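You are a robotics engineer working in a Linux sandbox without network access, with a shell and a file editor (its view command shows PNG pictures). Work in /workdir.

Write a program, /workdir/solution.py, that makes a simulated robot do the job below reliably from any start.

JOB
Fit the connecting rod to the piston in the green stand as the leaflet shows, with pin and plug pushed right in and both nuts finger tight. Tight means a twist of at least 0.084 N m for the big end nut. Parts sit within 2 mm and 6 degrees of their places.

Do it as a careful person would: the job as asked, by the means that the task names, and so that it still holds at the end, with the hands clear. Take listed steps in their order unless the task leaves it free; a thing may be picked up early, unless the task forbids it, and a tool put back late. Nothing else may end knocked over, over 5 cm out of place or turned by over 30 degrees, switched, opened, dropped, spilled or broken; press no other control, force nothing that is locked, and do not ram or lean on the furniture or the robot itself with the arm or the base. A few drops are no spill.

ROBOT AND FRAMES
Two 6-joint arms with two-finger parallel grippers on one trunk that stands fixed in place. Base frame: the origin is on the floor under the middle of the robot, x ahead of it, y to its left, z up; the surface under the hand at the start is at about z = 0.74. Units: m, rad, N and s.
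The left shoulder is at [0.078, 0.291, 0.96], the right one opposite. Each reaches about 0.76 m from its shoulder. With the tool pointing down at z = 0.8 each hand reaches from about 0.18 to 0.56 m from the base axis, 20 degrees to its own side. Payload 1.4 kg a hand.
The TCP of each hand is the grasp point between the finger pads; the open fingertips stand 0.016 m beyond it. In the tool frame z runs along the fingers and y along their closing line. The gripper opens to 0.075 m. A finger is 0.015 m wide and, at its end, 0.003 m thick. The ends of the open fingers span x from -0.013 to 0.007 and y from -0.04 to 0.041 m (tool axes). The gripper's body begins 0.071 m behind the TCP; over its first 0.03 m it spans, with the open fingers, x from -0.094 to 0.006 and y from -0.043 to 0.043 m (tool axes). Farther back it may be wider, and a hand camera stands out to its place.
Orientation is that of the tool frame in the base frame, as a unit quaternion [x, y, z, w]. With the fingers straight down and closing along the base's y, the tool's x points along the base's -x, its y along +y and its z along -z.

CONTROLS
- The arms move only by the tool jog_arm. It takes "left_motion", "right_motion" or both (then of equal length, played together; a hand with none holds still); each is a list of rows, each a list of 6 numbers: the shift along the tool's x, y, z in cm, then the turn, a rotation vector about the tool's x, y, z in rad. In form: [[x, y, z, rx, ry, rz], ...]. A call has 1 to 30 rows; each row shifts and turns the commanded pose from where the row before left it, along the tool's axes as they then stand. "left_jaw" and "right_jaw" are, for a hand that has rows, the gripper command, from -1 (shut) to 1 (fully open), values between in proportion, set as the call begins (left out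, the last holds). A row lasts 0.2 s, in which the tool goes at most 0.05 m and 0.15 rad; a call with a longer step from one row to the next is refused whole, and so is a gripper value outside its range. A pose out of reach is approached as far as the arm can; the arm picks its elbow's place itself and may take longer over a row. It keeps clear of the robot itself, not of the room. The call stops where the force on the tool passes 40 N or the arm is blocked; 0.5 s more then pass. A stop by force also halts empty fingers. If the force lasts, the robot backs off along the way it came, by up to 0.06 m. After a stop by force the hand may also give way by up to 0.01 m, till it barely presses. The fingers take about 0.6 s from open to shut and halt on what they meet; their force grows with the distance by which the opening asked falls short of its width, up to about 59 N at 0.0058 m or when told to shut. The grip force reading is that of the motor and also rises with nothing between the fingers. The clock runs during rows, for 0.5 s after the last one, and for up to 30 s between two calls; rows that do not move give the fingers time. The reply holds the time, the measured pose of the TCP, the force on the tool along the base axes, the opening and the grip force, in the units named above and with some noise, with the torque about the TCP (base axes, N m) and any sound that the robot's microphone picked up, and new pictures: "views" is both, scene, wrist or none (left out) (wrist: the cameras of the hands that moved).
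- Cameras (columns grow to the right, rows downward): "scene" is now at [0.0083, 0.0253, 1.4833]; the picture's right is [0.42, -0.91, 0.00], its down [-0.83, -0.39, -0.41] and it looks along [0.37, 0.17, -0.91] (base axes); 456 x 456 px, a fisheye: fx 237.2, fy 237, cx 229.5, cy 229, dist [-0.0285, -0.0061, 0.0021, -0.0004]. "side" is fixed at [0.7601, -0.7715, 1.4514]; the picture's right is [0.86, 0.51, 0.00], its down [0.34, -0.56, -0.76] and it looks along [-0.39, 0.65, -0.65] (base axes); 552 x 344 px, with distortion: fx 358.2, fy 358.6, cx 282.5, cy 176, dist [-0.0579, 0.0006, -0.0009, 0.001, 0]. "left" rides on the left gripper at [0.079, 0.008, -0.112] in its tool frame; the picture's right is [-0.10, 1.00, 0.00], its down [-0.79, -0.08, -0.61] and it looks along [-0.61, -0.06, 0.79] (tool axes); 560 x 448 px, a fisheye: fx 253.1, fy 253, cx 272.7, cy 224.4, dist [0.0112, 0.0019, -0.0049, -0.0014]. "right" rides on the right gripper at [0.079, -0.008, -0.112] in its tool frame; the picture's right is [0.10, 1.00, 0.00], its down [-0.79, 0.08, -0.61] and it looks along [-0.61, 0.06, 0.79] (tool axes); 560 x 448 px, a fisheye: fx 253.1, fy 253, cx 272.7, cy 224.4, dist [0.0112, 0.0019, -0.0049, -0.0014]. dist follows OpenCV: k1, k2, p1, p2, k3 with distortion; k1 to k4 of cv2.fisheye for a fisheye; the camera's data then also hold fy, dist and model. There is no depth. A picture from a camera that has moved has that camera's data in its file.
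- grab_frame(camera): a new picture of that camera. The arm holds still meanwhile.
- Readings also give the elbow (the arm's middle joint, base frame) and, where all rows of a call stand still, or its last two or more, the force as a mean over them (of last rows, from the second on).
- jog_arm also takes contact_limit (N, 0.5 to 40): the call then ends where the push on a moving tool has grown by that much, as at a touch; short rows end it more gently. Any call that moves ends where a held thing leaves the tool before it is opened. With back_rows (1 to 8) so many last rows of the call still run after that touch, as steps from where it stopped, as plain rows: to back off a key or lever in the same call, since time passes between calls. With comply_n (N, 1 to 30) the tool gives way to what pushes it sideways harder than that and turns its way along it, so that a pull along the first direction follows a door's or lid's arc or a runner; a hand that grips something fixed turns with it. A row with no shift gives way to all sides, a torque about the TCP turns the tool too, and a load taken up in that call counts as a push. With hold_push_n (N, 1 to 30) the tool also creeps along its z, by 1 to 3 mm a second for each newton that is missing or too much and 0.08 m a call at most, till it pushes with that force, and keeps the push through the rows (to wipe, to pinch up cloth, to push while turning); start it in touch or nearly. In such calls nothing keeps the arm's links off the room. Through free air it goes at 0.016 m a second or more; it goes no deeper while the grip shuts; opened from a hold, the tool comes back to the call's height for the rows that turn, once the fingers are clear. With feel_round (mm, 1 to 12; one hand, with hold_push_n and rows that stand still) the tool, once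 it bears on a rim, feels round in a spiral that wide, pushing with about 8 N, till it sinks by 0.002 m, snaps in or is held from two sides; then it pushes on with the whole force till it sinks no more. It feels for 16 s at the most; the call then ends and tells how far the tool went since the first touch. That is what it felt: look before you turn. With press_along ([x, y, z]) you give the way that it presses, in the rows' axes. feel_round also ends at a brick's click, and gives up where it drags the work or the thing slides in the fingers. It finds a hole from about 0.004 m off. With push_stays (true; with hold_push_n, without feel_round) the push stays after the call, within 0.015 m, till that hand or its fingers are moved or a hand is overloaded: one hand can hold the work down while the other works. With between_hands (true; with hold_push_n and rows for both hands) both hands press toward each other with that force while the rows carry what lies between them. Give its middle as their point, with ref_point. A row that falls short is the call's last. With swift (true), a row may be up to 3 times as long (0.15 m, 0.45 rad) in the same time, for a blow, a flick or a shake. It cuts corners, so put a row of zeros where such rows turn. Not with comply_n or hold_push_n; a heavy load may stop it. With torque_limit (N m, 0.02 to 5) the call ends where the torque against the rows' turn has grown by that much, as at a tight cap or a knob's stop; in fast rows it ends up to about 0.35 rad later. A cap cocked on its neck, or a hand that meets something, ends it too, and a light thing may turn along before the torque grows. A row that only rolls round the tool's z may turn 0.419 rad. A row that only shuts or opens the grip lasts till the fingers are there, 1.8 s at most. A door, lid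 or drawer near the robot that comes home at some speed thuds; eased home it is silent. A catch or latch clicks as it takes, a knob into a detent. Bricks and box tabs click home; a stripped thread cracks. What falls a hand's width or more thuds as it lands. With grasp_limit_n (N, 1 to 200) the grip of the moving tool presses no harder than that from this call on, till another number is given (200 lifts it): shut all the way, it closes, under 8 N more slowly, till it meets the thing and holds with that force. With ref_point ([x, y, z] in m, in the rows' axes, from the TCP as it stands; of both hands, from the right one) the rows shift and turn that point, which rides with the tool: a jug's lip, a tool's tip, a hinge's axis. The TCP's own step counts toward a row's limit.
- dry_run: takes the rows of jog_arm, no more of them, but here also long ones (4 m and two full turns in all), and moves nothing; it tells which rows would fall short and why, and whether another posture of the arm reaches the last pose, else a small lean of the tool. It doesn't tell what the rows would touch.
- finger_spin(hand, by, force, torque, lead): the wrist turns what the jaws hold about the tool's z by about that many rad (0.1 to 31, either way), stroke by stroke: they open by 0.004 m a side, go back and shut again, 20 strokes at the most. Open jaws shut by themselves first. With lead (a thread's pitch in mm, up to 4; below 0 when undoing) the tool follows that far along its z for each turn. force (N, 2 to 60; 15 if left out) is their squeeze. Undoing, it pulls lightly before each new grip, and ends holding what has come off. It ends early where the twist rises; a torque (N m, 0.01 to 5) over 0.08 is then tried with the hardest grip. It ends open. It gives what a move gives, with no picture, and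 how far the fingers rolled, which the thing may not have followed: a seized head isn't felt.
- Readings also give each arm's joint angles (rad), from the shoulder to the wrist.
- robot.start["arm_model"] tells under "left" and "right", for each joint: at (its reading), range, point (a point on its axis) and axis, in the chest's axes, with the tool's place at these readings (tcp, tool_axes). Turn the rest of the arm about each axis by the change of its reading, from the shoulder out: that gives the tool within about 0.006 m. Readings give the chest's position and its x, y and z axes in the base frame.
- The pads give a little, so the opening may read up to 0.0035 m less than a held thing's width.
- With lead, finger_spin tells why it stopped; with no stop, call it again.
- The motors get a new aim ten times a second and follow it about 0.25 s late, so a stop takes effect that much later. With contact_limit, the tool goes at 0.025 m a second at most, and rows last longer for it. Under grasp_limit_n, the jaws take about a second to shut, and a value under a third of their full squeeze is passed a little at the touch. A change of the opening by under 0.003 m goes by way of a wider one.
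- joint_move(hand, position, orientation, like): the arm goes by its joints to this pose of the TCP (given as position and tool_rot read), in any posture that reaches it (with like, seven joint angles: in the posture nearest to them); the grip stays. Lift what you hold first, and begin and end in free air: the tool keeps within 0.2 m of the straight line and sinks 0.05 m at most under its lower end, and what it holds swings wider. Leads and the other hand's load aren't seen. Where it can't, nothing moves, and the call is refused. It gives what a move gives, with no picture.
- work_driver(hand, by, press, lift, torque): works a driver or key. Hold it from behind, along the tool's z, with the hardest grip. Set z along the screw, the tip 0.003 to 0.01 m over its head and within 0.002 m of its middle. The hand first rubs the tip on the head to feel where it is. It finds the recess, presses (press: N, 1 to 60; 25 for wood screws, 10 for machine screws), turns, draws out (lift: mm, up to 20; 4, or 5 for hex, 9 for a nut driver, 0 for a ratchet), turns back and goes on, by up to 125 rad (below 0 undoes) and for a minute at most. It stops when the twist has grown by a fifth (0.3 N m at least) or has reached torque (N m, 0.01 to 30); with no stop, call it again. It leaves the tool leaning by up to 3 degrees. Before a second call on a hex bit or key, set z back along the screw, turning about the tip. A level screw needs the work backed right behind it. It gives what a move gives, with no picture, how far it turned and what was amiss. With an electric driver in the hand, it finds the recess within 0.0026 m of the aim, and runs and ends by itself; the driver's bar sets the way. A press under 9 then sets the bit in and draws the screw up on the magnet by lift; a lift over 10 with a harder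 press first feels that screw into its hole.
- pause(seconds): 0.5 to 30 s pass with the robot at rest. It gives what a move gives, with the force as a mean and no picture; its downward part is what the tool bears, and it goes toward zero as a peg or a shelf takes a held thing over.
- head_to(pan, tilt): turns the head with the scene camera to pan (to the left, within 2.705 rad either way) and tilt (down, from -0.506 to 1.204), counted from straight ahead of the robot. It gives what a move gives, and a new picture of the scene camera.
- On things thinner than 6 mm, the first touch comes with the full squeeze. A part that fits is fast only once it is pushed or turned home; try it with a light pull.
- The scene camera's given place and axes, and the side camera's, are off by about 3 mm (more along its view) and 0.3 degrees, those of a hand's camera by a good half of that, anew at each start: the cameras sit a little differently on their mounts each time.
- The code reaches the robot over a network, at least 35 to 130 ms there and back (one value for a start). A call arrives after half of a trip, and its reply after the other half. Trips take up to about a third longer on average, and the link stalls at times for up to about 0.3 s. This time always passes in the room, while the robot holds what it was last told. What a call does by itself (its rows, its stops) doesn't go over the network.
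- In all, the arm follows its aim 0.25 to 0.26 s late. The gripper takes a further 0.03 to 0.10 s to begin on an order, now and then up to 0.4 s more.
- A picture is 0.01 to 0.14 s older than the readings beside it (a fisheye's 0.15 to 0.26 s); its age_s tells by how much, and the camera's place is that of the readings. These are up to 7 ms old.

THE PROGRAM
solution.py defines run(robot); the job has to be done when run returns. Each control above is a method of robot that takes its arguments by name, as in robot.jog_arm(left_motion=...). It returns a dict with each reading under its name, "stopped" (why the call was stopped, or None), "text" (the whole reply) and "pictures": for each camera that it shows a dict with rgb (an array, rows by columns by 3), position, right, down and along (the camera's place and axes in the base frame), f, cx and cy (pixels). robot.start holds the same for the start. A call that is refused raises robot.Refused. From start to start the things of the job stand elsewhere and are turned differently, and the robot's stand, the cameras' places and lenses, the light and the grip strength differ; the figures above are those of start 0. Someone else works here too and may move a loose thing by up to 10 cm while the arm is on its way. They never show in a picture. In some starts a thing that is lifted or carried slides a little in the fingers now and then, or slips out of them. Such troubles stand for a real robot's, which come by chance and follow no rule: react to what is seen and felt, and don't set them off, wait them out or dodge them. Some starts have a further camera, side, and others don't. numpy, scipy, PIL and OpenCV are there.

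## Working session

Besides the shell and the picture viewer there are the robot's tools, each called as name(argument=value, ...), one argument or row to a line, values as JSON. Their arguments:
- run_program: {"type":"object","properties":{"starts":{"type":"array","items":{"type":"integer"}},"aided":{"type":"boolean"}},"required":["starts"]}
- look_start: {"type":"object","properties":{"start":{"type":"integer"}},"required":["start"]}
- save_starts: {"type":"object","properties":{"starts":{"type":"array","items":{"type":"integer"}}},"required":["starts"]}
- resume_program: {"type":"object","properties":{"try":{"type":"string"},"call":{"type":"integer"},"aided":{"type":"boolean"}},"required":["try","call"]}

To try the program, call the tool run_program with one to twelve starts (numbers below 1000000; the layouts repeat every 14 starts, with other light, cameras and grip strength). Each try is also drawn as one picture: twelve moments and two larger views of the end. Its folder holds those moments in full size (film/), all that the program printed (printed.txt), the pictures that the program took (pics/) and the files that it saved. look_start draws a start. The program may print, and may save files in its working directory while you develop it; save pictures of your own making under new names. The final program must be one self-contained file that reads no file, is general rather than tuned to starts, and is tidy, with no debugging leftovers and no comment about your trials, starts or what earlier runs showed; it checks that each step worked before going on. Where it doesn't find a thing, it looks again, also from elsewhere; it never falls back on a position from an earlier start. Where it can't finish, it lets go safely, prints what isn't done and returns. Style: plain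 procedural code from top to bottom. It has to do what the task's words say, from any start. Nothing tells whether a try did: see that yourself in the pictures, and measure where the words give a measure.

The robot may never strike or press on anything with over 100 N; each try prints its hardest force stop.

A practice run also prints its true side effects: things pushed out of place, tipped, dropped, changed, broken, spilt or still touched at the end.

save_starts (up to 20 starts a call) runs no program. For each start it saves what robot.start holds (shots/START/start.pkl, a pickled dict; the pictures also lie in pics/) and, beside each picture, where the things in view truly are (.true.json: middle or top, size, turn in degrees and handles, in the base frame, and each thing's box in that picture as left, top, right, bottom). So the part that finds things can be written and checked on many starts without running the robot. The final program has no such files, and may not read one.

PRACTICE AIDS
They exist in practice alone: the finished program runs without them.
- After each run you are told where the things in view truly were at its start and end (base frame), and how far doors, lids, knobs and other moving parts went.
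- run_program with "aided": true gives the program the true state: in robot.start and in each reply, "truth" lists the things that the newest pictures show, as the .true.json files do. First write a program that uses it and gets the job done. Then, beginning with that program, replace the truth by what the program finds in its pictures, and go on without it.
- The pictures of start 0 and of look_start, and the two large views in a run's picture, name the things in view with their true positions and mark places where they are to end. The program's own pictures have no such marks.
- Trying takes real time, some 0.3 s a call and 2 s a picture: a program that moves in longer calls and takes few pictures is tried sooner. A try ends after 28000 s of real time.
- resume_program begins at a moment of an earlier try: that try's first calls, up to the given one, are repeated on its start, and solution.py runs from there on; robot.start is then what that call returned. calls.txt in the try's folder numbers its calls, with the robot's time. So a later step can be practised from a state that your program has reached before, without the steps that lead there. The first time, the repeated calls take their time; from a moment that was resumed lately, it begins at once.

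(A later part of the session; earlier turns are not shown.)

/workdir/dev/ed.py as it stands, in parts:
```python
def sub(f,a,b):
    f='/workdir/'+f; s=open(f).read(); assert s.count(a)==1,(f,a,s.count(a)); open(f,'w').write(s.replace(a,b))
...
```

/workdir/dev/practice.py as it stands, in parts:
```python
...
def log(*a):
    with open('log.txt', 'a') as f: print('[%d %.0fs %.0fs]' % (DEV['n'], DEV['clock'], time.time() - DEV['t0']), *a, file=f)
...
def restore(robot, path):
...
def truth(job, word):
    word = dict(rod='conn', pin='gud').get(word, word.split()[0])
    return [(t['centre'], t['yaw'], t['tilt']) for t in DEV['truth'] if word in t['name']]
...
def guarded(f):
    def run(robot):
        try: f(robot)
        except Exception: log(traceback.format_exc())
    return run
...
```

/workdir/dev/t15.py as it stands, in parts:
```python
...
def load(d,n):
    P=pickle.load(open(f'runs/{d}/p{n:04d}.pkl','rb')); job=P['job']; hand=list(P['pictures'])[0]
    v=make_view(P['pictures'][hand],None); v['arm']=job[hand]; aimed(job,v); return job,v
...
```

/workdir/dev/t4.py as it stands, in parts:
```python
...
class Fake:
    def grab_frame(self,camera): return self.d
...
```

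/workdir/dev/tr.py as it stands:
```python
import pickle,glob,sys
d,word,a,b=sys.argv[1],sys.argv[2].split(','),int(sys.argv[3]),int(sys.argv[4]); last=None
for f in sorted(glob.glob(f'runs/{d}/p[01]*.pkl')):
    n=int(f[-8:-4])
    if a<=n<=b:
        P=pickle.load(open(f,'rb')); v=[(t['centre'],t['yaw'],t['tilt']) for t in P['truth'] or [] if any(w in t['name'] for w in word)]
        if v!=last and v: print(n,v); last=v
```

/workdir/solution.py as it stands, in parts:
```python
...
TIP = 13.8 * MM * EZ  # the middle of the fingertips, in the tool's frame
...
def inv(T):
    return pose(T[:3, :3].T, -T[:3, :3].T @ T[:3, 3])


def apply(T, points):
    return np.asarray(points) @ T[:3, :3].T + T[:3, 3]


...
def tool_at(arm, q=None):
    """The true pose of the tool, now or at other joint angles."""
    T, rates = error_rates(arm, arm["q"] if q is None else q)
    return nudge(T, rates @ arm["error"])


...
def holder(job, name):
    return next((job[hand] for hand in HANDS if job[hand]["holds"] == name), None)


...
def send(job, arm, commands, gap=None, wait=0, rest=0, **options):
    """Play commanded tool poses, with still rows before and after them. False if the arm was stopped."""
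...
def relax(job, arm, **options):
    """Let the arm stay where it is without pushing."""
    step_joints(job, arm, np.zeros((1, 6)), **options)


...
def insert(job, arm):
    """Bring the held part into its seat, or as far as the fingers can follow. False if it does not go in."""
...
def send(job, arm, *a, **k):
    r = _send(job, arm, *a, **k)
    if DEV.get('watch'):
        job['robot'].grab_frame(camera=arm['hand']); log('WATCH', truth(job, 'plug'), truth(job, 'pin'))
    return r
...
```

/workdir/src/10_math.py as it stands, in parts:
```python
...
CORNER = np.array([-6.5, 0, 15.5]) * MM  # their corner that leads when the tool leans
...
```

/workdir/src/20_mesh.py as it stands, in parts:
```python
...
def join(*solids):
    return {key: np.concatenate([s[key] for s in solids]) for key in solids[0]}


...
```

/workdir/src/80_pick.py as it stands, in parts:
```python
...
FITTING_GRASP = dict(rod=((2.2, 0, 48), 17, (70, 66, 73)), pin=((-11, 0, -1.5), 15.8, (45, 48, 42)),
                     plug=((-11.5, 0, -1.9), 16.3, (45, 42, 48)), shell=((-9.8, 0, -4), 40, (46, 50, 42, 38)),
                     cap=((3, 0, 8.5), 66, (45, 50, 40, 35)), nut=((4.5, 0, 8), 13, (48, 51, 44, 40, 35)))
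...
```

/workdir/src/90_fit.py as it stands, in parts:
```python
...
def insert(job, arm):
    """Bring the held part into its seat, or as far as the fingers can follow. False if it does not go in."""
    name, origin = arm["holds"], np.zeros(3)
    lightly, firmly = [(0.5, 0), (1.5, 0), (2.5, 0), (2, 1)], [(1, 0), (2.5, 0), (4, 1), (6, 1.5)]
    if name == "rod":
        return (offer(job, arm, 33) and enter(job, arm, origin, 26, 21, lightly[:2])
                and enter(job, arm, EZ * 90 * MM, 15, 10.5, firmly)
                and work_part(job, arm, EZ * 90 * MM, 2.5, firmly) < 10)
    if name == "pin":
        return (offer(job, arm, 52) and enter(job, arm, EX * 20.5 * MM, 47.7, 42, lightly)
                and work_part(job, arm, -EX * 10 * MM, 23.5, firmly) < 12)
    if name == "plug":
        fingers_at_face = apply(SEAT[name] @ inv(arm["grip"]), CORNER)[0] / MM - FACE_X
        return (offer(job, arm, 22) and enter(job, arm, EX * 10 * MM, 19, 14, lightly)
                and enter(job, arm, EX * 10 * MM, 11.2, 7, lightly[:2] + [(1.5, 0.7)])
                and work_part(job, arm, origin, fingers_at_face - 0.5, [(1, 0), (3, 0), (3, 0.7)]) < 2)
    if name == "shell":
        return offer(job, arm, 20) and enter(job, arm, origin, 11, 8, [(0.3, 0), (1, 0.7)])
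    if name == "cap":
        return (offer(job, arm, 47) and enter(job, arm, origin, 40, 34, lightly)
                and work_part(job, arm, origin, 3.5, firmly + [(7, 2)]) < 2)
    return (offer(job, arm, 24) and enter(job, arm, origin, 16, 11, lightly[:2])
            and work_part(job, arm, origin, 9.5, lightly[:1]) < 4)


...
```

```bash
cd /workdir; grep -v "fit \[" runs/042_start131/log.txt | tail -32 | cut -c1-200; tail -22 runs/042_start131/trace.txt
```

```text
[178 346s 335s] near [-23.2  -0.3  -0.7] [-0.4  0.4  0.5] lag [ 0.5 -4.3 -3.9 -6.9 -0.3  4.7]
[179 347s 336s]   trim True 1 [-0.5 -0.1  0.7]
[182 350s 341s]   trim True 3 [ 0.1 -0.1  0.5]
[186 354s 347s]   trim True 4 [-0.5 -0.9 -0.2]
[186 354s 347s] enter 0 0 [-17.5  -1.1  -0.2]
[187 355s 350s]   work 0.5 0 [2.3 1.2 3.5]
[191 359s 356s]   trim True 4 [0.2 1.  0.9]
[197 365s 366s]   trim True 6 [ 0.2 -0.4 -0.6]
[198 366s 367s]   trim True 1 [-0.5  0.3 -0.6]
[198 366s 367s] enter 0 0 [-9.7  0.2 -0.6]
[199 368s 370s]   work 0.5 0 [-1.2  1.1  1.5]
[200 369s 373s]   work 1.5 0 [-0.4  0.6  1.6]
[201 373s 380s]   work 1.5 0.7 [ 1.5 -0.7  1.4]
[202 374s 383s]   work 1 0 [-1.8  0.8  0.7]
[203 376s 386s]   work 3 0 [-1.6  0.6  1. ]
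[204 379s 392s]   work 3 0.7 [-1.5  0.6  1.1]
[204 379s 392s] True
[205 379s 394s] WATCH [([0.547, 0.001, 0.787], -92.0, 93)] [([0.571, 0.0, 0.786], -91.0, 89)]
[207 380s 399s] WATCH [([0.43, 0.036, 0.748], -96.0, 89)] [([0.571, 0.0, 0.786], -93.0, 89)]
[209 382s 402s] WATCH [([0.428, 0.039, 0.748], 156.0, 79)] [([0.57, 0.0, 0.786], -93.0, 90)]
[211 383s 406s] WATCH [([0.427, 0.04, 0.747], 149.0, 73)] [([0.57, 0.0, 0.786], -93.0, 90)]
[213 385s 409s] WATCH [([0.427, 0.04, 0.747], 149.0, 73)] [([0.57, 0.0, 0.786], -93.0, 90)]
[215 387s 413s] WATCH [([0.427, 0.04, 0.747], 149.0, 73)] [([0.57, 0.0, 0.786], -93.0, 90)]
[217 389s 416s] WATCH [([0.427, 0.04, 0.747], 149.0, 73)] [([0.57, 0.0, 0.786], -93.0, 90)]
[219 390s 419s] WATCH [([0.427, 0.04, 0.747], 149.0, 73)] [([0.57, 0.0, 0.786], -93.0, 90)]
[219 390s 419s]   trim True 2 [0.2 0.4 1.2]
[221 391s 422s] WATCH [([0.427, 0.04, 0.747], 149.0, 73)] [([0.57, 0.0, 0.786], -93.0, 90)]
[223 392s 425s] WATCH [([0.427, 0.04, 0.747], 149.0, 73)] [([0.57, 0.0, 0.786], -93.0, 90)]
[223 392s 425s]   trim True 4 [-0.7 -0.1 -1.1]
[225 394s 428s] WATCH [([0.427, 0.04, 0.747], 149.0, 73)] [([0.571, 0.0, 0.786], -93.0, 90)]
[225 394s 428s]   work 1 0 [1.7 4.  5.2]
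[227 396s 433s] WATCH [([0.427, 0.04, 0.747], 149.0, 73)] [([0.57, 0.0, 0.786], -93.0, 90)]
194 j2 r tip -40.9 0.7 46.5 | dq 0 -9 -1 2 7 0 | e -0 -31 -1 -2 12 -0 | g 14.5 27 | F 1 2 -2
195 j2 r tip -42.4 0.7 41.9 | dq 0 8 2 -2 -5 0 | e -0 22 -4 2 -13 -0 | g 14.5 27 | F -1 -1 -0
196 j2 r tip -41.5 -0.7 42.0 | dq -2 1 -1 2 3 -0 | e 1 -2 -1 -25 14 0 | g 14.5 28 | F -0 -1 -0
197 j2 r tip -41.4 0.6 42.7 | dq 0 -1 1 -5 -0 -0 | e -0 -1 -4 -23 0 0 | g 14.5 28 | F -1 -0 0
198 j2 r tip -39.4 1.2 42.5 | dq 0 4 -0 -12 4 0 | e -0 22 -2 -24 16 -0 | g 14.5 27 | F -3 -1 1
199 j5 r tip -37.4 1.3 44.6 | dq -2 0 -9 7 1 -1 | e -9 18 -25 -12 -0 -8 | g 14.5 28 | F -3 -2 0
200 j4 r tip -36.8 1.0 44.7 | dq -3 0 -1 -1 -1 -0 | e -12 9 -25 -50 21 -6 | g 14.5 28 | F -4 -2 -1
201 j14 r tip -35.2 0.3 44.4 | dq -4 2 -0 -5 -0 -1 | e -9 4 -22 -46 22 -3 | g 14.5 28 | F -3 -2 -1
202 j5 r tip -34.0 1.5 44.3 | dq -0 7 -16 14 -1 0 | e -12 19 -24 -43 12 -8 | g 14.5 28 | F -7 -3 1
203 j4 r tip -33.6 0.9 44.6 | dq -1 -0 -2 2 -1 -6 | e -21 4 -36 -76 37 -1 | g 14.5 28 | F -7 -2 1
204 j14 r tip -33.6 0.9 44.7 | dq -1 0 -1 0 -0 -3 | e -20 -0 -34 -76 38 -1 | g 14.5 28 | F -6 -1 1
206 j4 r tip -33.2 -1.3 44.8 | dq -1 0 -0 4 9 -3 | e -20 -1 -33 -80 29 2 | g 20.8 1 | F -7 -2 0
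208 j2 r tip -33.9 -0.5 44.4 | dq 1 1 -3 4 -0 1 | e -0 -3 0 -4 0 -1 | g 20.6 0 | F 0 1 0
210 j6 r tip -34.2 -0.1 44.4 | dq 2 -0 0 -0 -0 0 | e -1 -1 -3 0 0 -0 | g 28.5 0 | F -0 -0 -0
212 j6 r tip -46.7 1.3 49.4 | dq 21 -44 69 -31 14 20 | e -0 3 -7 10 -1 -1 | g 28.5 0 | F -0 -2 0
214 j6 r tip -46.6 0.9 49.3 | dq -0 0 -0 1 0 -0 | e 0 -2 -2 -1 -0 0 | g 0.0 38 | F -1 -1 -0
216 j6 r tip -44.4 4.1 46.9 | dq 6 -10 96 -184 3 -56 | e -2 0 1 5 -3 1 | g 0.0 39 | F 1 0 0
218 j2 r tip -42.4 1.1 42.4 | dq -0 15 0 -18 22 1 | e 0 23 -3 -22 15 -1 | g 0.0 39 | F -1 -1 0
220 j2 r tip -32.6 1.4 44.1 | dq -10 17 -27 -11 4 -0 | e -5 25 -18 10 -4 0 | g 0.0 38 | F -3 -3 1
222 j2 r tip -35.8 1.4 40.0 | dq 2 4 -2 14 -5 -0 | e -1 22 -1 16 -12 0 | g 0.0 38 | F -1 -1 1
224 j5 r tip -30.3 3.9 46.4 | dq -2 -1 -19 4 -2 -2 | e -11 15 -18 -24 9 -6 | g 0.0 38 | F -5 -2 1
226 j9 r tip -64.4 8.7 55.9 | dq 57 -90 131 -31 41 47 | e -2 -1 -0 6 -3 -2 | g 0.0 39 | F -0 -1 0
```

```bash
cd /workdir; cat > dev/x12.py <<'E'
def W(job, arm, tag):
    job['robot'].grab_frame(camera=arm['hand']); log('WATCH', tag, truth(job, 'plug'), truth(job, 'pin'), arm['gap'], apply(inv(job['at']['stand']) @ tool_at(arm), TIP) * 1e3)
def run(robot):
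    job = restore(robot, '041_start131/ck_173.pkl')
    arm = holder(job, 'plug')
    log(insert(job, arm))
    W(job, arm, 'in')
    for f in (12, 5, 2):
        send(job, arm, [], gap=0, rest=5, grasp_limit_n=f); W(job, arm, f)
    arm['holds'] = None
    send(job, arm, [], gap=21, rest=4); W(job, arm, 'open')
    relax(job, arm); W(job, arm, 'relax')
run = guarded(run)
E
cat old/src_041/*.py dev/practice.py dev/x12.py > solution.py
```

```text
(no output)
```

resume_program(
  try="041_start131",
  call=173,
  aided=true,
)

```text
start 131: the program ran to its end; ended at 379 s after 37 calls; force stops 0; side effects: cr piston is still touched; picture: runs/043_start131/film.png
truly, at the start (base frame, m): connecting rod middle [0.53, 0.142, 0.749], turned -72.0 degrees; gudgeon pin middle [0.436, -0.085, 0.758], turned -87.0 degrees; pin plug middle [0.44, -0.13, 0.758], turned -87.0 degrees; bearing shell middle [0.423, -0.322, 0.75], turned -19.0 degrees; rod cap middle [0.59, 0.316, 0.752], turned -42.0 degrees; big end nut middle [0.644, -0.079, 0.746], turned -97.0 degrees; big end nut middle [0.493, -0.285, 0.746], turned -155.0 degrees; pin block middle [0.439, -0.134, 0.747], turned -87.0 degrees; engine piston middle [0.57, 0.0, 0.781], turned -90.0 degrees
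truly, at the end (base frame, m): connecting rod middle [0.57, 0.0, 0.852], turned 90.0 degrees; gudgeon pin middle [0.571, 0.0, 0.786], turned -90.0 degrees; pin plug middle [0.441, -0.016, 0.748], turned -81.0 degrees; bearing shell middle [0.423, -0.322, 0.75], turned -19.0 degrees; rod cap middle [0.59, 0.316, 0.752], turned -42.0 degrees; big end nut middle [0.644, -0.079, 0.746], turned -97.0 degrees; big end nut middle [0.493, -0.285, 0.746], turned -155.0 degrees; engine piston middle [0.57, 0.0, 0.781], turned -90.0 degrees; pin block middle [0.439, -0.134, 0.747], turned -87.0 degrees; leaflet middle [0.743, -0.349, 0.873], turned -102.0 degrees
```

```bash
cd /workdir; d=$(ls -d runs/*start131 | tail -1); grep -v "fit \[\|trim" $d/log.txt | tail -16 | cut -c1-200
```

```text
[178 345s 15s] near [-23.   -3.2  -0.2] [-0.5  0.5 -0. ] lag [  0.4  -2.   -4.1 -14.3   0.2   2.9]
[185 353s 24s] enter 0 0 [-18.1  -0.3   0.2]
[186 354s 26s]   work 0.5 0 [ 3.5 -0.7  2.5]
[194 362s 37s] enter 0 0 [-9.2  0.1  0.4]
[195 364s 39s]   work 0.5 0 [0.5 0.  1.3]
[196 365s 42s]   work 1 0 [-1.5  0.4  0.6]
[197 367s 44s]   work 1 0 [-1.2  0.4  1.2]
[198 368s 47s]   work 3 0 [-1.2  0.2  1.2]
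[199 372s 53s]   work 3 0.7 [-1.  -0.1  1.3]
[199 372s 53s] True
[200 372s 55s] WATCH in [([0.547, 0.001, 0.787], -91.0, 91)] [] 14.5 [-33.2   0.4  45.2]
[202 373s 59s] WATCH 12 [([0.547, 0.001, 0.787], -91.0, 90)] [] 14.9 [-33.3   0.3  45.2]
[204 375s 64s] WATCH 5 [([0.547, 0.001, 0.787], -91.0, 90)] [] 15.0 [-33.2   0.2  45.3]
[206 377s 69s] WATCH 2 [([0.547, 0.001, 0.787], -91.0, 90)] [] 15.1 [-33.    0.1  45.4]
[208 378s 74s] WATCH open [([0.44, -0.011, 0.747], -83.0, 74)] [([0.571, 0.0, 0.786], -90.0, 89)] 21.3 [-32.1   1.5  46.9]
[210 379s 77s] WATCH relax [([0.441, -0.016, 0.748], -82.0, 80)] [([0.571, 0.0, 0.786], -90.0, 90)] 21.1 [-32.9   1.9  46.5]
```

```bash
cd /workdir; cat runs/04[01]_*/log.txt | grep NOTE | cut -d' ' -f4- | sed -E 's/[-0-9.]+/N/g' | sort | uniq -c | sort -rn | head -12 | cut -c1-220; for d in runs/040_* runs/041_*; do echo -n "${d#*start}: "; sed -n '/CHECKPOINT plug$/,/in_work plug/p' $d/log.txt | sed '/in_work plug/q' | tac | sed '/enter/q' | tac | grep " work " | sed -E 's/.* work ([0-9.]+) ([0-9.]+) \[ *([-0-9.]+).*/\1:\3/' | tr '\n' ' '; echo; done
```

```text
      2 NOTE jog_arm stopped in row N (right hand): the held thing left the tool; the commanded pose is now the measured one stopped in row N (right hand): the held thing left the tool; the commanded pose is now the meas
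      2 NOTE jog_arm stopped in row N (right hand): the held thing left the tool; the commanded pose is now the measured one heard: thud | stopped in row N (right hand): the held thing left the tool; the commanded pose i
      2 NOTE jog_arm stopped in row N (left hand): the held thing left the tool; the commanded pose is now the measured one stopped in row N (left hand): the held thing left the tool; the commanded pose is now the measur
      1 NOTE joint_move stopped (right hand): the held thing left the tool; the commanded pose is now the measured one stopped (right hand): the held thing left the tool; the commanded pose is now the measured one
      1 NOTE jog_arm stopped in row N (left hand): the held thing left the tool; the commanded pose is now the measured one heard: thud | stopped in row N (left hand): the held thing left the tool; the commanded pose is 
      1 NOTE jog_arm stopped in row N (left hand): the force on the tool passed its limit at N N (the readings are from after the stop); the commanded pose is now the measured one stopped in row N (left hand): the force 
      1 NOTE jog_arm None heard: thud, thud
      1 NOTE jog_arm None heard: thud
112: 0.5:1.6 1:-0.9 1:-1. 3:-0.8 3:-0.8 1:-2.1 4:-1.7 8:-1. 
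113: 0.5:0.1 1:-2.2 1:-1.9 3:-1.6 3:-1.1 1:-1.3 4:-1.2 8:-0.1 
114: 0.5:1.7 1:-1.9 1:-1.8 3:-1.5 3:-1.2 1:-2. 4:-1.7 8:-0.3 
115: 0.5:0.9 1:-1.1 1:-0.8 3:-0.7 3:-0.5 1:-2.1 4:-1.7 8:-0.9 
116: 0.5:-3. 1.5:-2.4 1.5:3.4 1:-0.3 1:-1.1 4:-0.5 8:0.5 
118: 0.5:-0.4 0.5:-0.2 1:0.2 1:-1.2 4:-0.9 8:0.3 
119: 0.5:0.3 1:-1.8 1:-1.7 3:-1.7 3:-1.9 1:-2.6 4:-2.4 8:-1.9 
121: 0.5:-0. 1:-0.9 1:-1. 3:-0.9 3:-0.9 1:-2. 4:-1.7 8:-1.2 
122: 0.5:-0.7 1.5:-0.3 1.5:1.2 1:-0.5 1:-0.4 3:-0.5 3:-0.1 1:-1.3 4:-1. 8:-0.6 
123: 0.5:0.7 1:-1.3 1:-1.3 3:-1.1 3:-1. 1:-2.1 4:-1.8 8:-1.2 
124: 0.5:-1.2 1.5:1.6 1:-0.7 1:-0.5 3:-0.7 3:-0.3 1:-1.2 4:-1. 8:-0. 
125: 0.5:-2. 1.5:-1.1 1.5:2.4 1:-1.4 3:-1.1 3:-1.1 1:-2.4 4:-1.9 8:-1.2 
126: 0.5:-0.3 1:-1.3 1:-0.5 3:-0.5 3:-0.4 1:-1.5 4:-1.1 8:-0.6 
127: 0.5:0.7 1:-1.1 1:-1.1 3:-1. 3:-1. 1:-2. 4:-1.6 8:-1.1 
129: 0.5:0.5 1:-0.7 1:-0.6 3:-0.5 3:-0.3 1:-1.2 4:-1. 8:-0.5 
130: 0.5:1.3 1:-0.7 1:-0.6 3:-0.4 3:-0.1 1:-1.3 4:-1. 8:-0.4 
131: 0.5:0.2 1:-1.7 1:-1.7 3:-1.7 3:-1.5 1:1.4 
132: 0.5:-1.1 0.5:-0.7 1.5:0.5 1:-1.9 1:-1.7 3:-1.8 3:-1.4 1:-2.5 4:-2. 8:-1. 
133: 0.5:0.8 1:-1.3 1:-1.3 3:-1.2 3:-1.2 1:-2.3 4:-1.9 8:-1.1 
134: 0.5:-0.2 1:-1.6 1:-1.7 3:-1.4 3:-1.3 1:-2. 4:-1.6 8:-1.1 
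135: 0.5:-0.2 1:-1.3 1:-1.3 3:-1. 3:-0.9 1:-2.4 4:-1.9 8:-1.5 
136: 0.5:-1. 1.5:2.1 1:-0.4 1:-0.4 3:-0.5 3:-0.4 1:-1.5 4:-0.9 8:-0.7 
137: 0.5:-1. 1.5:-0.8 1.5:0.2 1:-1.4 1:-1.3 3:-1.2 3:-0.8 1:3.1 
139: 0.5:0.1 1:-1.2 1:-0.8 3:-0.8 3:-0.6 1:-1.8 4:-1.4 8:-0.7 
```

```bash
cd /workdir; cat dev/lib.py | head -30; cat > dev/plugdepth.py <<'E'
import sys,re,glob,pickle
exec(open('dev/lib.py').read())
for d in sys.argv[1:]:
    L=open(d+'/log.txt').read().split('\n')
    for i,l in enumerate(L):
        if l.endswith('CHECKPOINT plug'):
            n=int(l[1:].split()[0]); out=[]
            shut=[x for x in L[:i] if ' shut ' in x][-1].split('shut')[1]
            fs=[f for f in sorted(glob.glob(d+'/p[01]*.pkl')) if int(f[-8:-4])>=n][:4]
            for f in fs:
                P=pickle.load(open(f,'rb')); job=P['job']
                h=list(P['pictures'])[0]; arm=job[h]
                c=apply(inv(arm['grip']),CORNER)*1e3
                t=[t['centre'] for t in P['truth'] if 'plug' in t['name']]
                out.append('%.1f %.1f'%(c[0],c[2]))
            print(d[5:],shut[:40],' | '.join(out), t)
E
python3 dev/plugdepth.py runs/040_* runs/041_*
```

```text
import pickle,glob,json,os,sys,time
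for f in sorted(glob.glob('/workdir/src/*.py')): exec(compile(open(f).read(),f,'exec'))
np.set_printoptions(precision=1,suppress=True,linewidth=220)
_s=open('/workdir/dev/vt.py').read(); exec(_s[_s.index('def draw'):_s.index('def bundle')])
040_start112  14.5 [-0.2 -0.5 -0.6] -6.0 2.1 | -6.3 1.0 | -6.3 1.8 | -6.2 1.9 [[0.551, 0.001, 0.786]]
040_start113  14.3 [-1.   0.1  0.3] -4.8 2.0 | -5.0 1.3 | -4.7 1.8 | -4.7 1.6 [[0.551, 0.0, 0.786]]
040_start114  14.399999999999999 [ 0.1 -0.6 -0.1] -5.8 1.5 | -5.9 1.4 | -5.9 1.8 | -5.8 1.9 [[0.551, 0.1, 0.786]]
040_start115  14.399999999999999 [0.1 0.9 0. ] -5.8 1.4 | -5.9 0.6 | -5.6 1.3 | -5.8 0.8 [[0.532, -0.318, 0.786]]
040_start116  14.200000000000001 [ 0.8 -0.7 -0.4] -6.5 1.2 | -6.6 1.2 | -6.0 2.7 | -6.0 2.5 [[0.52, 0.236, 0.789]]
040_start118  14.399999999999999 [-0.9  1.   0. ] -5.0 2.2 | -5.0 1.6 | -4.8 1.6 | -4.8 1.6 [[0.551, 0.0, 0.786]]
040_start119  14.399999999999999 [ 0.1  1.4 -0.6] -6.2 1.9 | -6.2 1.9 | -6.2 1.9 | -6.2 1.9 [[0.601, 0.149, 0.786]]
040_start121  14.3 [-0.1  0.9 -0.4] -5.9 1.8 | -6.3 0.2 | -6.3 1.1 | -6.2 1.1 [[0.551, 0.099, 0.786]]
040_start122  14.5 [-0.8 -0.2 -0.2] -5.3 2.2 | -5.2 1.5 | -5.1 2.4 | -5.1 2.4 [[0.601, -0.049, 0.786]]
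040_start123  14.399999999999999 [-0.   0.3  0.2] -5.5 1.4 | -5.3 1.6 | -5.3 1.2 | -5.3 1.3 [[0.551, 0.001, 0.786]]
040_start124  14.399999999999999 [-0.9 -0.3  0.5] -4.7 1.8 | -5.1 1.4 | -5.1 1.1 | -5.1 1.2 [[0.551, 0.0, 0.786]]
040_start125  14.3 [-0.4  0.6 -0.4] -5.7 2.0 | -5.7 2.3 | -5.4 3.3 | -5.4 3.3 [[0.551, 0.0, 0.786]]
041_start126  14.6 [-0.7  0.   0.6] -4.8 1.5 | -5.0 0.9 | -4.9 1.7 | -4.9 2.0 [[0.551, 0.001, 0.786]]
041_start127  14.200000000000001 [ 0.6  0.8 -0.1] -6.2 1.1 | -6.3 0.7 | -6.4 1.1 | -6.3 1.1 [[0.551, 0.001, 0.786]]
041_start129  14.3 [-0.4 -0.2  0. ] -5.4 1.8 | -5.5 1.3 | -5.7 1.1 | -5.6 1.5 [[0.532, -0.318, 0.786]]
041_start130  14.399999999999999 [-0.7 -0.5 -1.8] -6.5 3.2 | -6.6 2.4 | -6.1 3.6 | -6.2 3.2 [[0.532, 0.248, 0.786]]
041_start131  14.5 [-1.3 -0.2  0.2] -4.7 2.3 | -4.9 1.8 | -4.7 2.1 | -4.6 2.1 [[0.325, 0.064, 0.747]]
041_start131  14.5 [-0.4  0.6  0.3] -5.2 1.5 | -5.1 1.8 | -5.3 1.6 | -5.2 1.8 [[0.551, 0.0, 0.786]]
041_start132  14.5 [-0.7  0.2 -0.2] -5.4 2.2 | -5.7 1.7 | -5.6 2.8 | -5.7 2.3 [[0.53, 0.002, 0.786]]
041_start132  14.5 [-0.4  0.8  0.1] -5.3 1.7 | -5.6 1.3 | -5.6 1.2 | -5.5 1.6 [[0.551, 0.0, 0.786]]
041_start133  14.399999999999999 [ 0.   0.9 -1. ] -6.4 2.2 | -6.7 1.2 | -6.4 1.3 | -6.5 1.2 [[0.601, 0.15, 0.786]]
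041_start134  14.5 [-0.5 -0.9 -0.3] -5.6 2.0 | -5.7 1.1 | -5.4 1.6 | -5.4 1.6 [[0.551, 0.0, 0.786]]
041_start135  14.6 [-0.3 -0.5 -0.5] -5.7 1.8 | -6.0 1.3 | -5.9 1.4 | -5.8 1.5 [[0.551, 0.099, 0.786]]
041_start136  14.399999999999999 [-0.5 -0.8  0.1] -5.3 1.8 | -5.6 0.7 | -5.6 1.0 | -5.6 0.8 [[0.601, -0.049, 0.786]]
041_start137  14.5 [-0.3  0.6 -0.1] -5.6 1.7 | -5.4 1.5 | -5.0 2.9 | -5.0 3.0 [[0.42, -0.001, 0.75]]
041_start137  14.5 [ 0.4  0.1 -0.3] -6.2 1.4 | -6.0 1.1 | -5.9 0.8 | -5.8 0.9 [[0.361, 0.147, 0.747]]
041_start137  14.7 [ 1.1  2.5 -0. ] -6.5 0.7 | -6.3 0.3 | -6.3 0.2 | -6.3 0.3 [[0.551, -0.001, 0.786]]
041_start139  14.6 [ 0.1  0.8 -1.3] -6.7 2.3 | -6.9 1.6 | -6.9 1.2 | -6.8 1.4 [[0.551, 0.0, 0.786]]
```

```bash
cd /workdir; python3 - <<'E'
exec(open('dev/ed.py').read())
sub('src/80_pick.py','plug=((-11.5, 0, -1.9)','plug=((-12.1, 0, -1.9)')
sub('src/90_fit.py','[(1, 0), (3, 0), (3, 0.7)]) < 2)','[(1, 0), (3, 0), (3, 0.7)]) < 3)')
E
cat dev/ed.py; sed -n '/CHECKPOINT roddone/,/CHECKPOINT pindone/p' runs/041_start133/log.txt | cut -c1-150 | grep -v "trim True" | head -90
```

```text
def sub(f,a,b):
    f='/workdir/'+f; s=open(f).read(); assert s.count(a)==1,(f,a,s.count(a)); open(f,'w').write(s.replace(a,b))
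def redef(f,name,text):
    """replace a top-level function"""
    import re
    f='/workdir/'+f; s=open(f).read(); m=re.search(r'^def %s\(.*?(?=^\S|\Z)'%name,s,re.S|re.M); assert m,name
    open(f,'w').write(s[:m.start()]+(text.strip('\n')+'\n\n\n' if text.strip() else '')+s[m.end():])
[103 211s 308s] CHECKPOINT roddone
[106 219s 319s] survey block 0 0 None
[106 219s 319s] survey shell 1 1 [525.8  96.6 760. ]
[106 219s 319s] survey cap 1 1 [439.6 164.5 740. ]
[106 219s 319s] survey nut 1 2 1 [671. -84. 740.]
[106 219s 319s] survey nut 2 1 1 [612.5  34.4 740. ]
[108 221s 325s] survey block 0 0 None
[108 221s 325s] survey shell 1 1 [525.8  96.6 760. ]
[108 221s 325s] survey cap 5 1 [439.6 164.5 740. ]
[108 221s 325s] survey nut 1 2 1 [671. -84. 740.]
[108 221s 325s] survey nut 2 1 1 [612.5  34.4 740. ]
[110 222s 330s] survey block 0 0 None
[110 222s 330s] survey shell 1 1 [525.8  96.6 760. ]
[110 222s 331s] survey cap 3 1 [439.6 164.5 740. ]
[110 222s 331s] survey nut 1 2 1 [671. -84. 740.]
[110 222s 331s] survey nut 2 1 1 [612.5  34.4 740. ]
[112 228s 337s] recognise block 1 0
[115 236s 347s] recognise block 1 0.69438815
[115 236s 347s]   fit ['block'] 0.77 [-0.4  0.1 -0.9 15.8 14.3 -6.9]
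[118 249s 360s] recognise block 1 0.9175103
[118 249s 361s]   fit ['block'] 0.85 [ 0.1 -0.4  1.9 -8.7  9.2 -0.1]
[118 249s 361s]   fit ['pin'] 0.86 [-0.3  1.6 -1.9  0.3  0.6 -4.6]
[118 249s 361s] plan pin left 0.8 None 0.8280087359113812
[121 263s 374s]   fit ['pin'] 0.58 [-0.5 -0.9 -2.1 -1.9  3.3  3.3]
[121 263s 374s]   fit ['pin'] 0.67 [-0.9 -1.1 -2.3 -0.2 -0.1  2.3]
[124 266s 379s]   fit ['pin'] 0.49 [-1.3 -0.3  1.1  1.3 -2.3  0.3]
[124 266s 379s]   fit ['pin'] 0.56 [ 0.4  0.7  0.9 -1.1  2.3 -1. ]
[127 279s 392s] recognise block 1 0.9125889
[127 279s 392s]   fit ['block'] 0.88 [  0.2   0.    2.1   3.  -17.9   0.5]
[129 283s 398s] recognise block 1 0.8956834
[129 283s 398s]   fit ['block'] 0.83 [-0.2  0.   1.1 -6.3  3.5 -0.6]
[129 283s 398s]   fit ['pin'] 0.88 [-0.   1.7 -2.3 -0.1  0.2 -4.3]
[129 283s 398s] plan pin left 1.5 None 1.5327984691922718
[132 297s 412s]   fit ['pin'] 0.70 [-0.4  1.7 -1.4  1.4  2.5  5.6]
[135 300s 416s]   fit ['pin'] 0.48 [-0.9 -0.2  0.5  1.6 -2.9  0.4]
[135 300s 416s]   fit ['pin'] 0.48 [ 0.7  0.7  0.3 -0.4  0.7  2.1]
[138 312s 427s] recognise block 1 0.9663724
[138 312s 427s]   fit ['block'] 0.94 [ 0.1  0.5  2.9 -2.2 -5.8  0.6]
[141 325s 439s] recognise block 1 0.9103246
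[141 325s 439s]   fit ['block'] 0.87 [  0.3  -0.2   1.8   1.  -16.3   0.6]
[141 325s 439s]   fit ['pin'] 0.88 [ 0.2  0.1  0.8 -0.8  1.1 -7.9]
[141 325s 441s] plan pin right 2.2 [ 0.2 -1.  -0.1  0.4] 2.2494247458318855
[144 332s 447s]   fit ['pin'] 0.82 [ 0.7  0.1 -0.6 -1.6  1.7  4. ]
[154 344s 456s]   trim False 9 [-0.5  0.1 -0.5]
[156 347s 459s]   shut 14.8 [-0.1  0.7  0.3]
[157 350s 462s] grasp pin right 14.8 [ 0.1  0.  -0.3  0.   0.   0. ]
[165 367s 479s]   fit ['pin'] 0.52 [  6.9   2.3  -0.8   0.   -0.  134.5]
[165 367s 479s]   fit ['pin'] 0.58 [-4.7  0.2 -0.8 -0.  -0.  29.8]
[165 367s 479s]   fit ['pin'] 0.59 [ -4.7   0.1  -0.4  -0.   -0.  -74.7]
[165 367s 479s] recognise pin 1 0.57188183
[165 367s 480s]   fit ['pin'] 0.59 [-3.7 -0.3 -0.3  0.3  0.7 -1.1]
[165 367s 480s]   fit ['pin'] 0.59 [-3.7 -0.3 -0.6  0.2  0.7 -1. ]
[165 367s 480s] plan pin left 0.7 None 0.7479960630909913
[168 380s 492s]   fit ['pin'] 0.16 [-0.1  0.  -0.1  0.3  0.   0.4]
[168 380s 492s]   fit ['pin'] 0.31 [ 3.2  0.4  0.1  0.7 -1.5  2.6]
[171 383s 496s]   fit ['pin'] 0.26 [-0.  -0.   0.1 -0.5  0.  -0. ]
[171 383s 496s]   fit ['pin'] 0.44 [ 5.9 -0.3  0.6  2.6 -1.   1.9]
[174 396s 506s]   fit ['pin'] 0.49 [-0.8  0.4 -1.1 -0.  -0.  76.6]
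[174 396s 506s]   fit ['pin'] 0.58 [-4.3  0.2 -2.6 -0.  -0.  25.6]
[174 396s 506s]   fit ['pin'] 0.59 [ -4.3  -0.   -2.4  -0.    0.  -78.9]
[174 396s 506s] recognise pin 1 0.53541166
[174 396s 506s]   fit ['pin'] 0.49 [ 0.   0.  -0.2 -0.  -0.  -1.9]
[174 396s 506s]   fit ['pin'] 0.51 [-0.   0.2 -0.8  0.  -0.2 -3.4]
[174 396s 506s] plan pin left 1.5 None 1.455997766112911
[177 408s 518s]   fit ['pin'] 0.27 [ 0.7 -0.3  0.  -0.3 -0.5 -0.3]
[177 408s 518s]   fit ['pin'] 0.34 [ 4.8  0.1 -0.8  1.5 -2.4  3.9]
[180 412s 524s]   fit ['pin'] 0.23 [ 0.9  0.1 -0.2  0.5 -0.9 -0.2]
[180 412s 524s]   fit ['pin'] 0.49 [ 3.5  0.   0.7 -1.3 -0.9  7.7]
[183 425s 537s]   fit ['pin'] 0.54 [  6.3   2.1  -0.2  -0.   -0.  130.2]
[183 425s 538s]   fit ['pin'] 0.54 [ 6.3  2.1 -0.3 -0.  -0.  25.5]
[183 425s 538s]   fit ['pin'] 0.54 [  6.3   2.1  -0.3  -0.   -0.  -79.3]
[183 425s 538s] recognise pin 1 0.52127844
[183 425s 538s]   fit ['pin'] 0.50 [ 0.   0.  -0.9  0.  -0.1 -1.1]
[183 425s 538s]   fit ['pin'] 0.55 [ 7.3  0.7 -0.4  0.1 -1.6 38.6]
[183 425s 538s] plan pin left 0.7 None 0.7460281379529781
[187 440s 551s]   fit ['pin'] 0.28 [-0.9  1.  -0.1  1.   0.5 -2.8]
[187 440s 551s]   fit ['pin'] 0.32 [-5.  -0.4 -0.6 -0.7  2.4 -0.9]
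[190 443s 556s]   fit ['pin'] 0.22 [-0.2  0.  -0.1  0.4  0.2 -0.2]
[190 443s 556s]   fit ['pin'] 0.49 [-2.7 -1.6 -0.5  0.5  0.8 -6.9]
[193 456s 569s]   fit ['pin'] 0.47 [ -2.   -0.1  -1.7  -0.   -0.  121.9]
[193 456s 569s]   fit ['pin'] 0.52 [ 5.8  2.  -0.8 -0.  -0.  17.6]
[193 456s 569s]   fit ['pin'] 0.55 [ -5.6  -0.6  -1.2   0.   -0.  -66.6]
[193 456s 569s] recognise pin 1 0.50526714
[193 456s 569s]   fit ['pin'] 0.53 [-3.5 -1.  -0.3  0.   0.7 21.3]
[193 456s 569s]   fit ['pin'] 0.55 [-3.5 -0.6 -1.1  0.1  0.6 21.2]
[193 456s 569s] plan pin left 1.4 None 1.4462045650276287
[196 470s 583s]   fit ['pin'] 0.15 [-0.1  0.1 -0.   0.   0.1  0.5]
[196 470s 583s]   fit ['pin'] 0.36 [ 4.6  1.2 -0.4  1.2 -2.4  1. ]
[199 473s 588s]   fit ['pin'] 0.20 [-0.7 -0.5  0.4 -1.5  0.9 -0.2]
[199 473s 588s]   fit ['pin'] 0.43 [ 8.1  0.4  0.1  2.8 -1.6 -0.2]
```

```bash
cd /workdir; cat dev/pv.py; python3 dev/pv.py 041_start133 124 135 165 168 171 180 names=pin zoom=pin cols=3 size=420x340; python3 dev/tr.py 041_start133 gud,block 100 240;  sed -n '/^\[199 /,/CHECKPOINT pindone/p' runs/041_start133/log.txt | cut -c1-150 | grep -v "trim True\|fit \[" | head -40
```

```text
# usage: pv.py dir n [n...] [names=a,b] [zoom=name] [raw=1]: overlays of beliefs
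exec(open('/workdir/dev/lib.py').read())
log=print
o=dict(a.split('=') for a in sys.argv if '=' in a); A=[a for a in sys.argv[1:] if '=' not in a]
ims=[]; size=tuple(map(int,o.get('size','600x500').split('x')))
for n in A:
    if 'start' in n: d=n; continue
    P=pickle.load(open(f'runs/{d}/p{int(n):04d}.pkl','rb')); job=P['job']
    hand=[h for h in P['pictures']][0]; pic=P['pictures'][hand]
    if hand=='scene': v=make_view(pic,stated_pose(pic))
    else:
        arm=job[hand]; v=make_view(pic,None); v['arm']=arm; aimed(job,v)
        for nm in o.get('sight','').split(','):
            if nm=='held': sight_held(job,v,spread(1.5,[2,5,2]))
            elif nm: sight(job,v,nm.replace('_',' '))
        aimed(job,v)
    names=[x.replace('_',' ') for x in o.get('names','stand').split(',')]
    box=None
    if 'zoom' in o:
        if o['zoom']=='all': box=[0,0,*v['image'].shape[1::-1]]
        else:
            z=o['zoom'].replace('_',' '); px=project(v,placed(MESH[kind(z)],where(job,z))['edge'][:,0]); m=float(o.get('m',25)); box=[*(px.min(0)-m),*(px.max(0)+m)]
    sol=[placed(MESH[kind(x)],where(job,x)) for x in names]
    if 'raw' in o: sol=[placed(MESH['nut'],shift(0,0,5000))]
    ims.append(draw(v,sol,box=box,size=size,flip=hand!='scene'))
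sheet(ims,int(o.get('cols',2)))
103 [([0.457, -0.018, 0.758], -60.0, 90), ([0.482, -0.061, 0.747], -60.0, 0)]
105 [([0.457, -0.018, 0.758], -60.0, 90)]
112 [([0.457, -0.018, 0.758], -60.0, 90), ([0.482, -0.061, 0.747], -60.0, 0)]
165 [([0.36, -0.072, 0.748], 12.0, 90), ([0.482, -0.061, 0.747], -60.0, 0)]
230 [([0.425, -0.152, 0.748], 46.0, 90), ([0.482, -0.061, 0.747], -60.0, 0)]
232 [([0.425, -0.152, 0.748], 46.0, 90)]
236 [([0.425, -0.152, 0.748], 46.0, 90), ([0.482, -0.061, 0.747], -60.0, 0)]
[199 473s 588s] Traceback (most recent call last):
  File "solution.py", line 1964, in fit_part
    if advance(job, name):
       ~~~~~~~^^^^^^^^^^^
  File "solution.py", line 1932, in advance
    arm = holder(job, name) or pick(job, name)
                               ~~~~^^^^^^^^^^^
  File "solution.py", line 1637, in pick
    raise Unfinished("the %s could not be picked up" % name)
<run_path>.Unfinished: the pin could not be picked up

[202 486s 602s] recognise pin 1 0.5823091
[202 486s 603s] plan pin left 2.1 [-0.3  0.9  0.2  0.4] 2.847169512628787
[209 515s 629s] recognise pin 1 0.5211518
[209 515s 630s] plan pin left 2.1 [-0.7  0.7  0.2  0.4] 2.8458025600349606
[219 540s 653s]   shut 14.6 [0.4 0.  0.2]
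[220 543s 656s] grasp pin left 14.6 [-0.4  0.  -0.2 -0.   0.  -0. ]
[230 568s 684s] recognise pin 1 0
[233 575s 694s] survey block 0 0 [485.9 -53.8 740.2]
[233 575s 694s] survey shell 1 1 [525.8  96.6 760. ]
[233 575s 694s] survey cap 2 1 [439.6 164.5 740. ]
[233 575s 694s] survey pin 2 0 [ 425.2 -144.9  747.9]
[233 575s 694s] survey nut 1 2 1 [671. -84. 740.]
[233 575s 694s] survey nut 2 1 1 [612.5  34.4 740. ]
[236 584s 704s] recognise pin 1 0.70964867
[236 584s 704s] plan pin left 0.7 None 0.7050225425127146
[249 613s 733s]   shut 14.6 [ 0.2 -0.7  0.1]
[250 616s 736s] grasp pin left 14.6 [-0.2  0.  -0.1  0.   0.   0. ]
[251 616s 738s] CHECKPOINT pin
[256 623s 752s] near [-51.7   0.3   1.6] [-0.   0.1 -0.4] lag [-1.4 -1.5 -4.2 -3.5 -6.1 -4.9]
[262 629s 759s] enter 0 0 [-46.2  -0.4   0.5]
[263 631s 761s]   work 0.5 0 [ 1.1 -2.   0.8]
[264 633s 764s]   work 1 0 [-11.5  -0.3  -0.4]
[265 634s 766s]   work 1 0 [-5.1 -2.1 -0.7]
[266 636s 769s]   work 1 0 [-2.  -2.  -0.6]
[267 638s 772s]   work 1 0 [-1.9 -2.  -0.6]
[268 640s 774s]   work 2.5 0 [-1.8 -1.4 -1. ]
[269 643s 781s]   work 4 1 [ 0.1  0.  -0.9]
[280 658s 795s]   work 0.5 0 [ 0.1 -1.2  2.6]
[281 660s 798s] CHECKPOINT pindone
```

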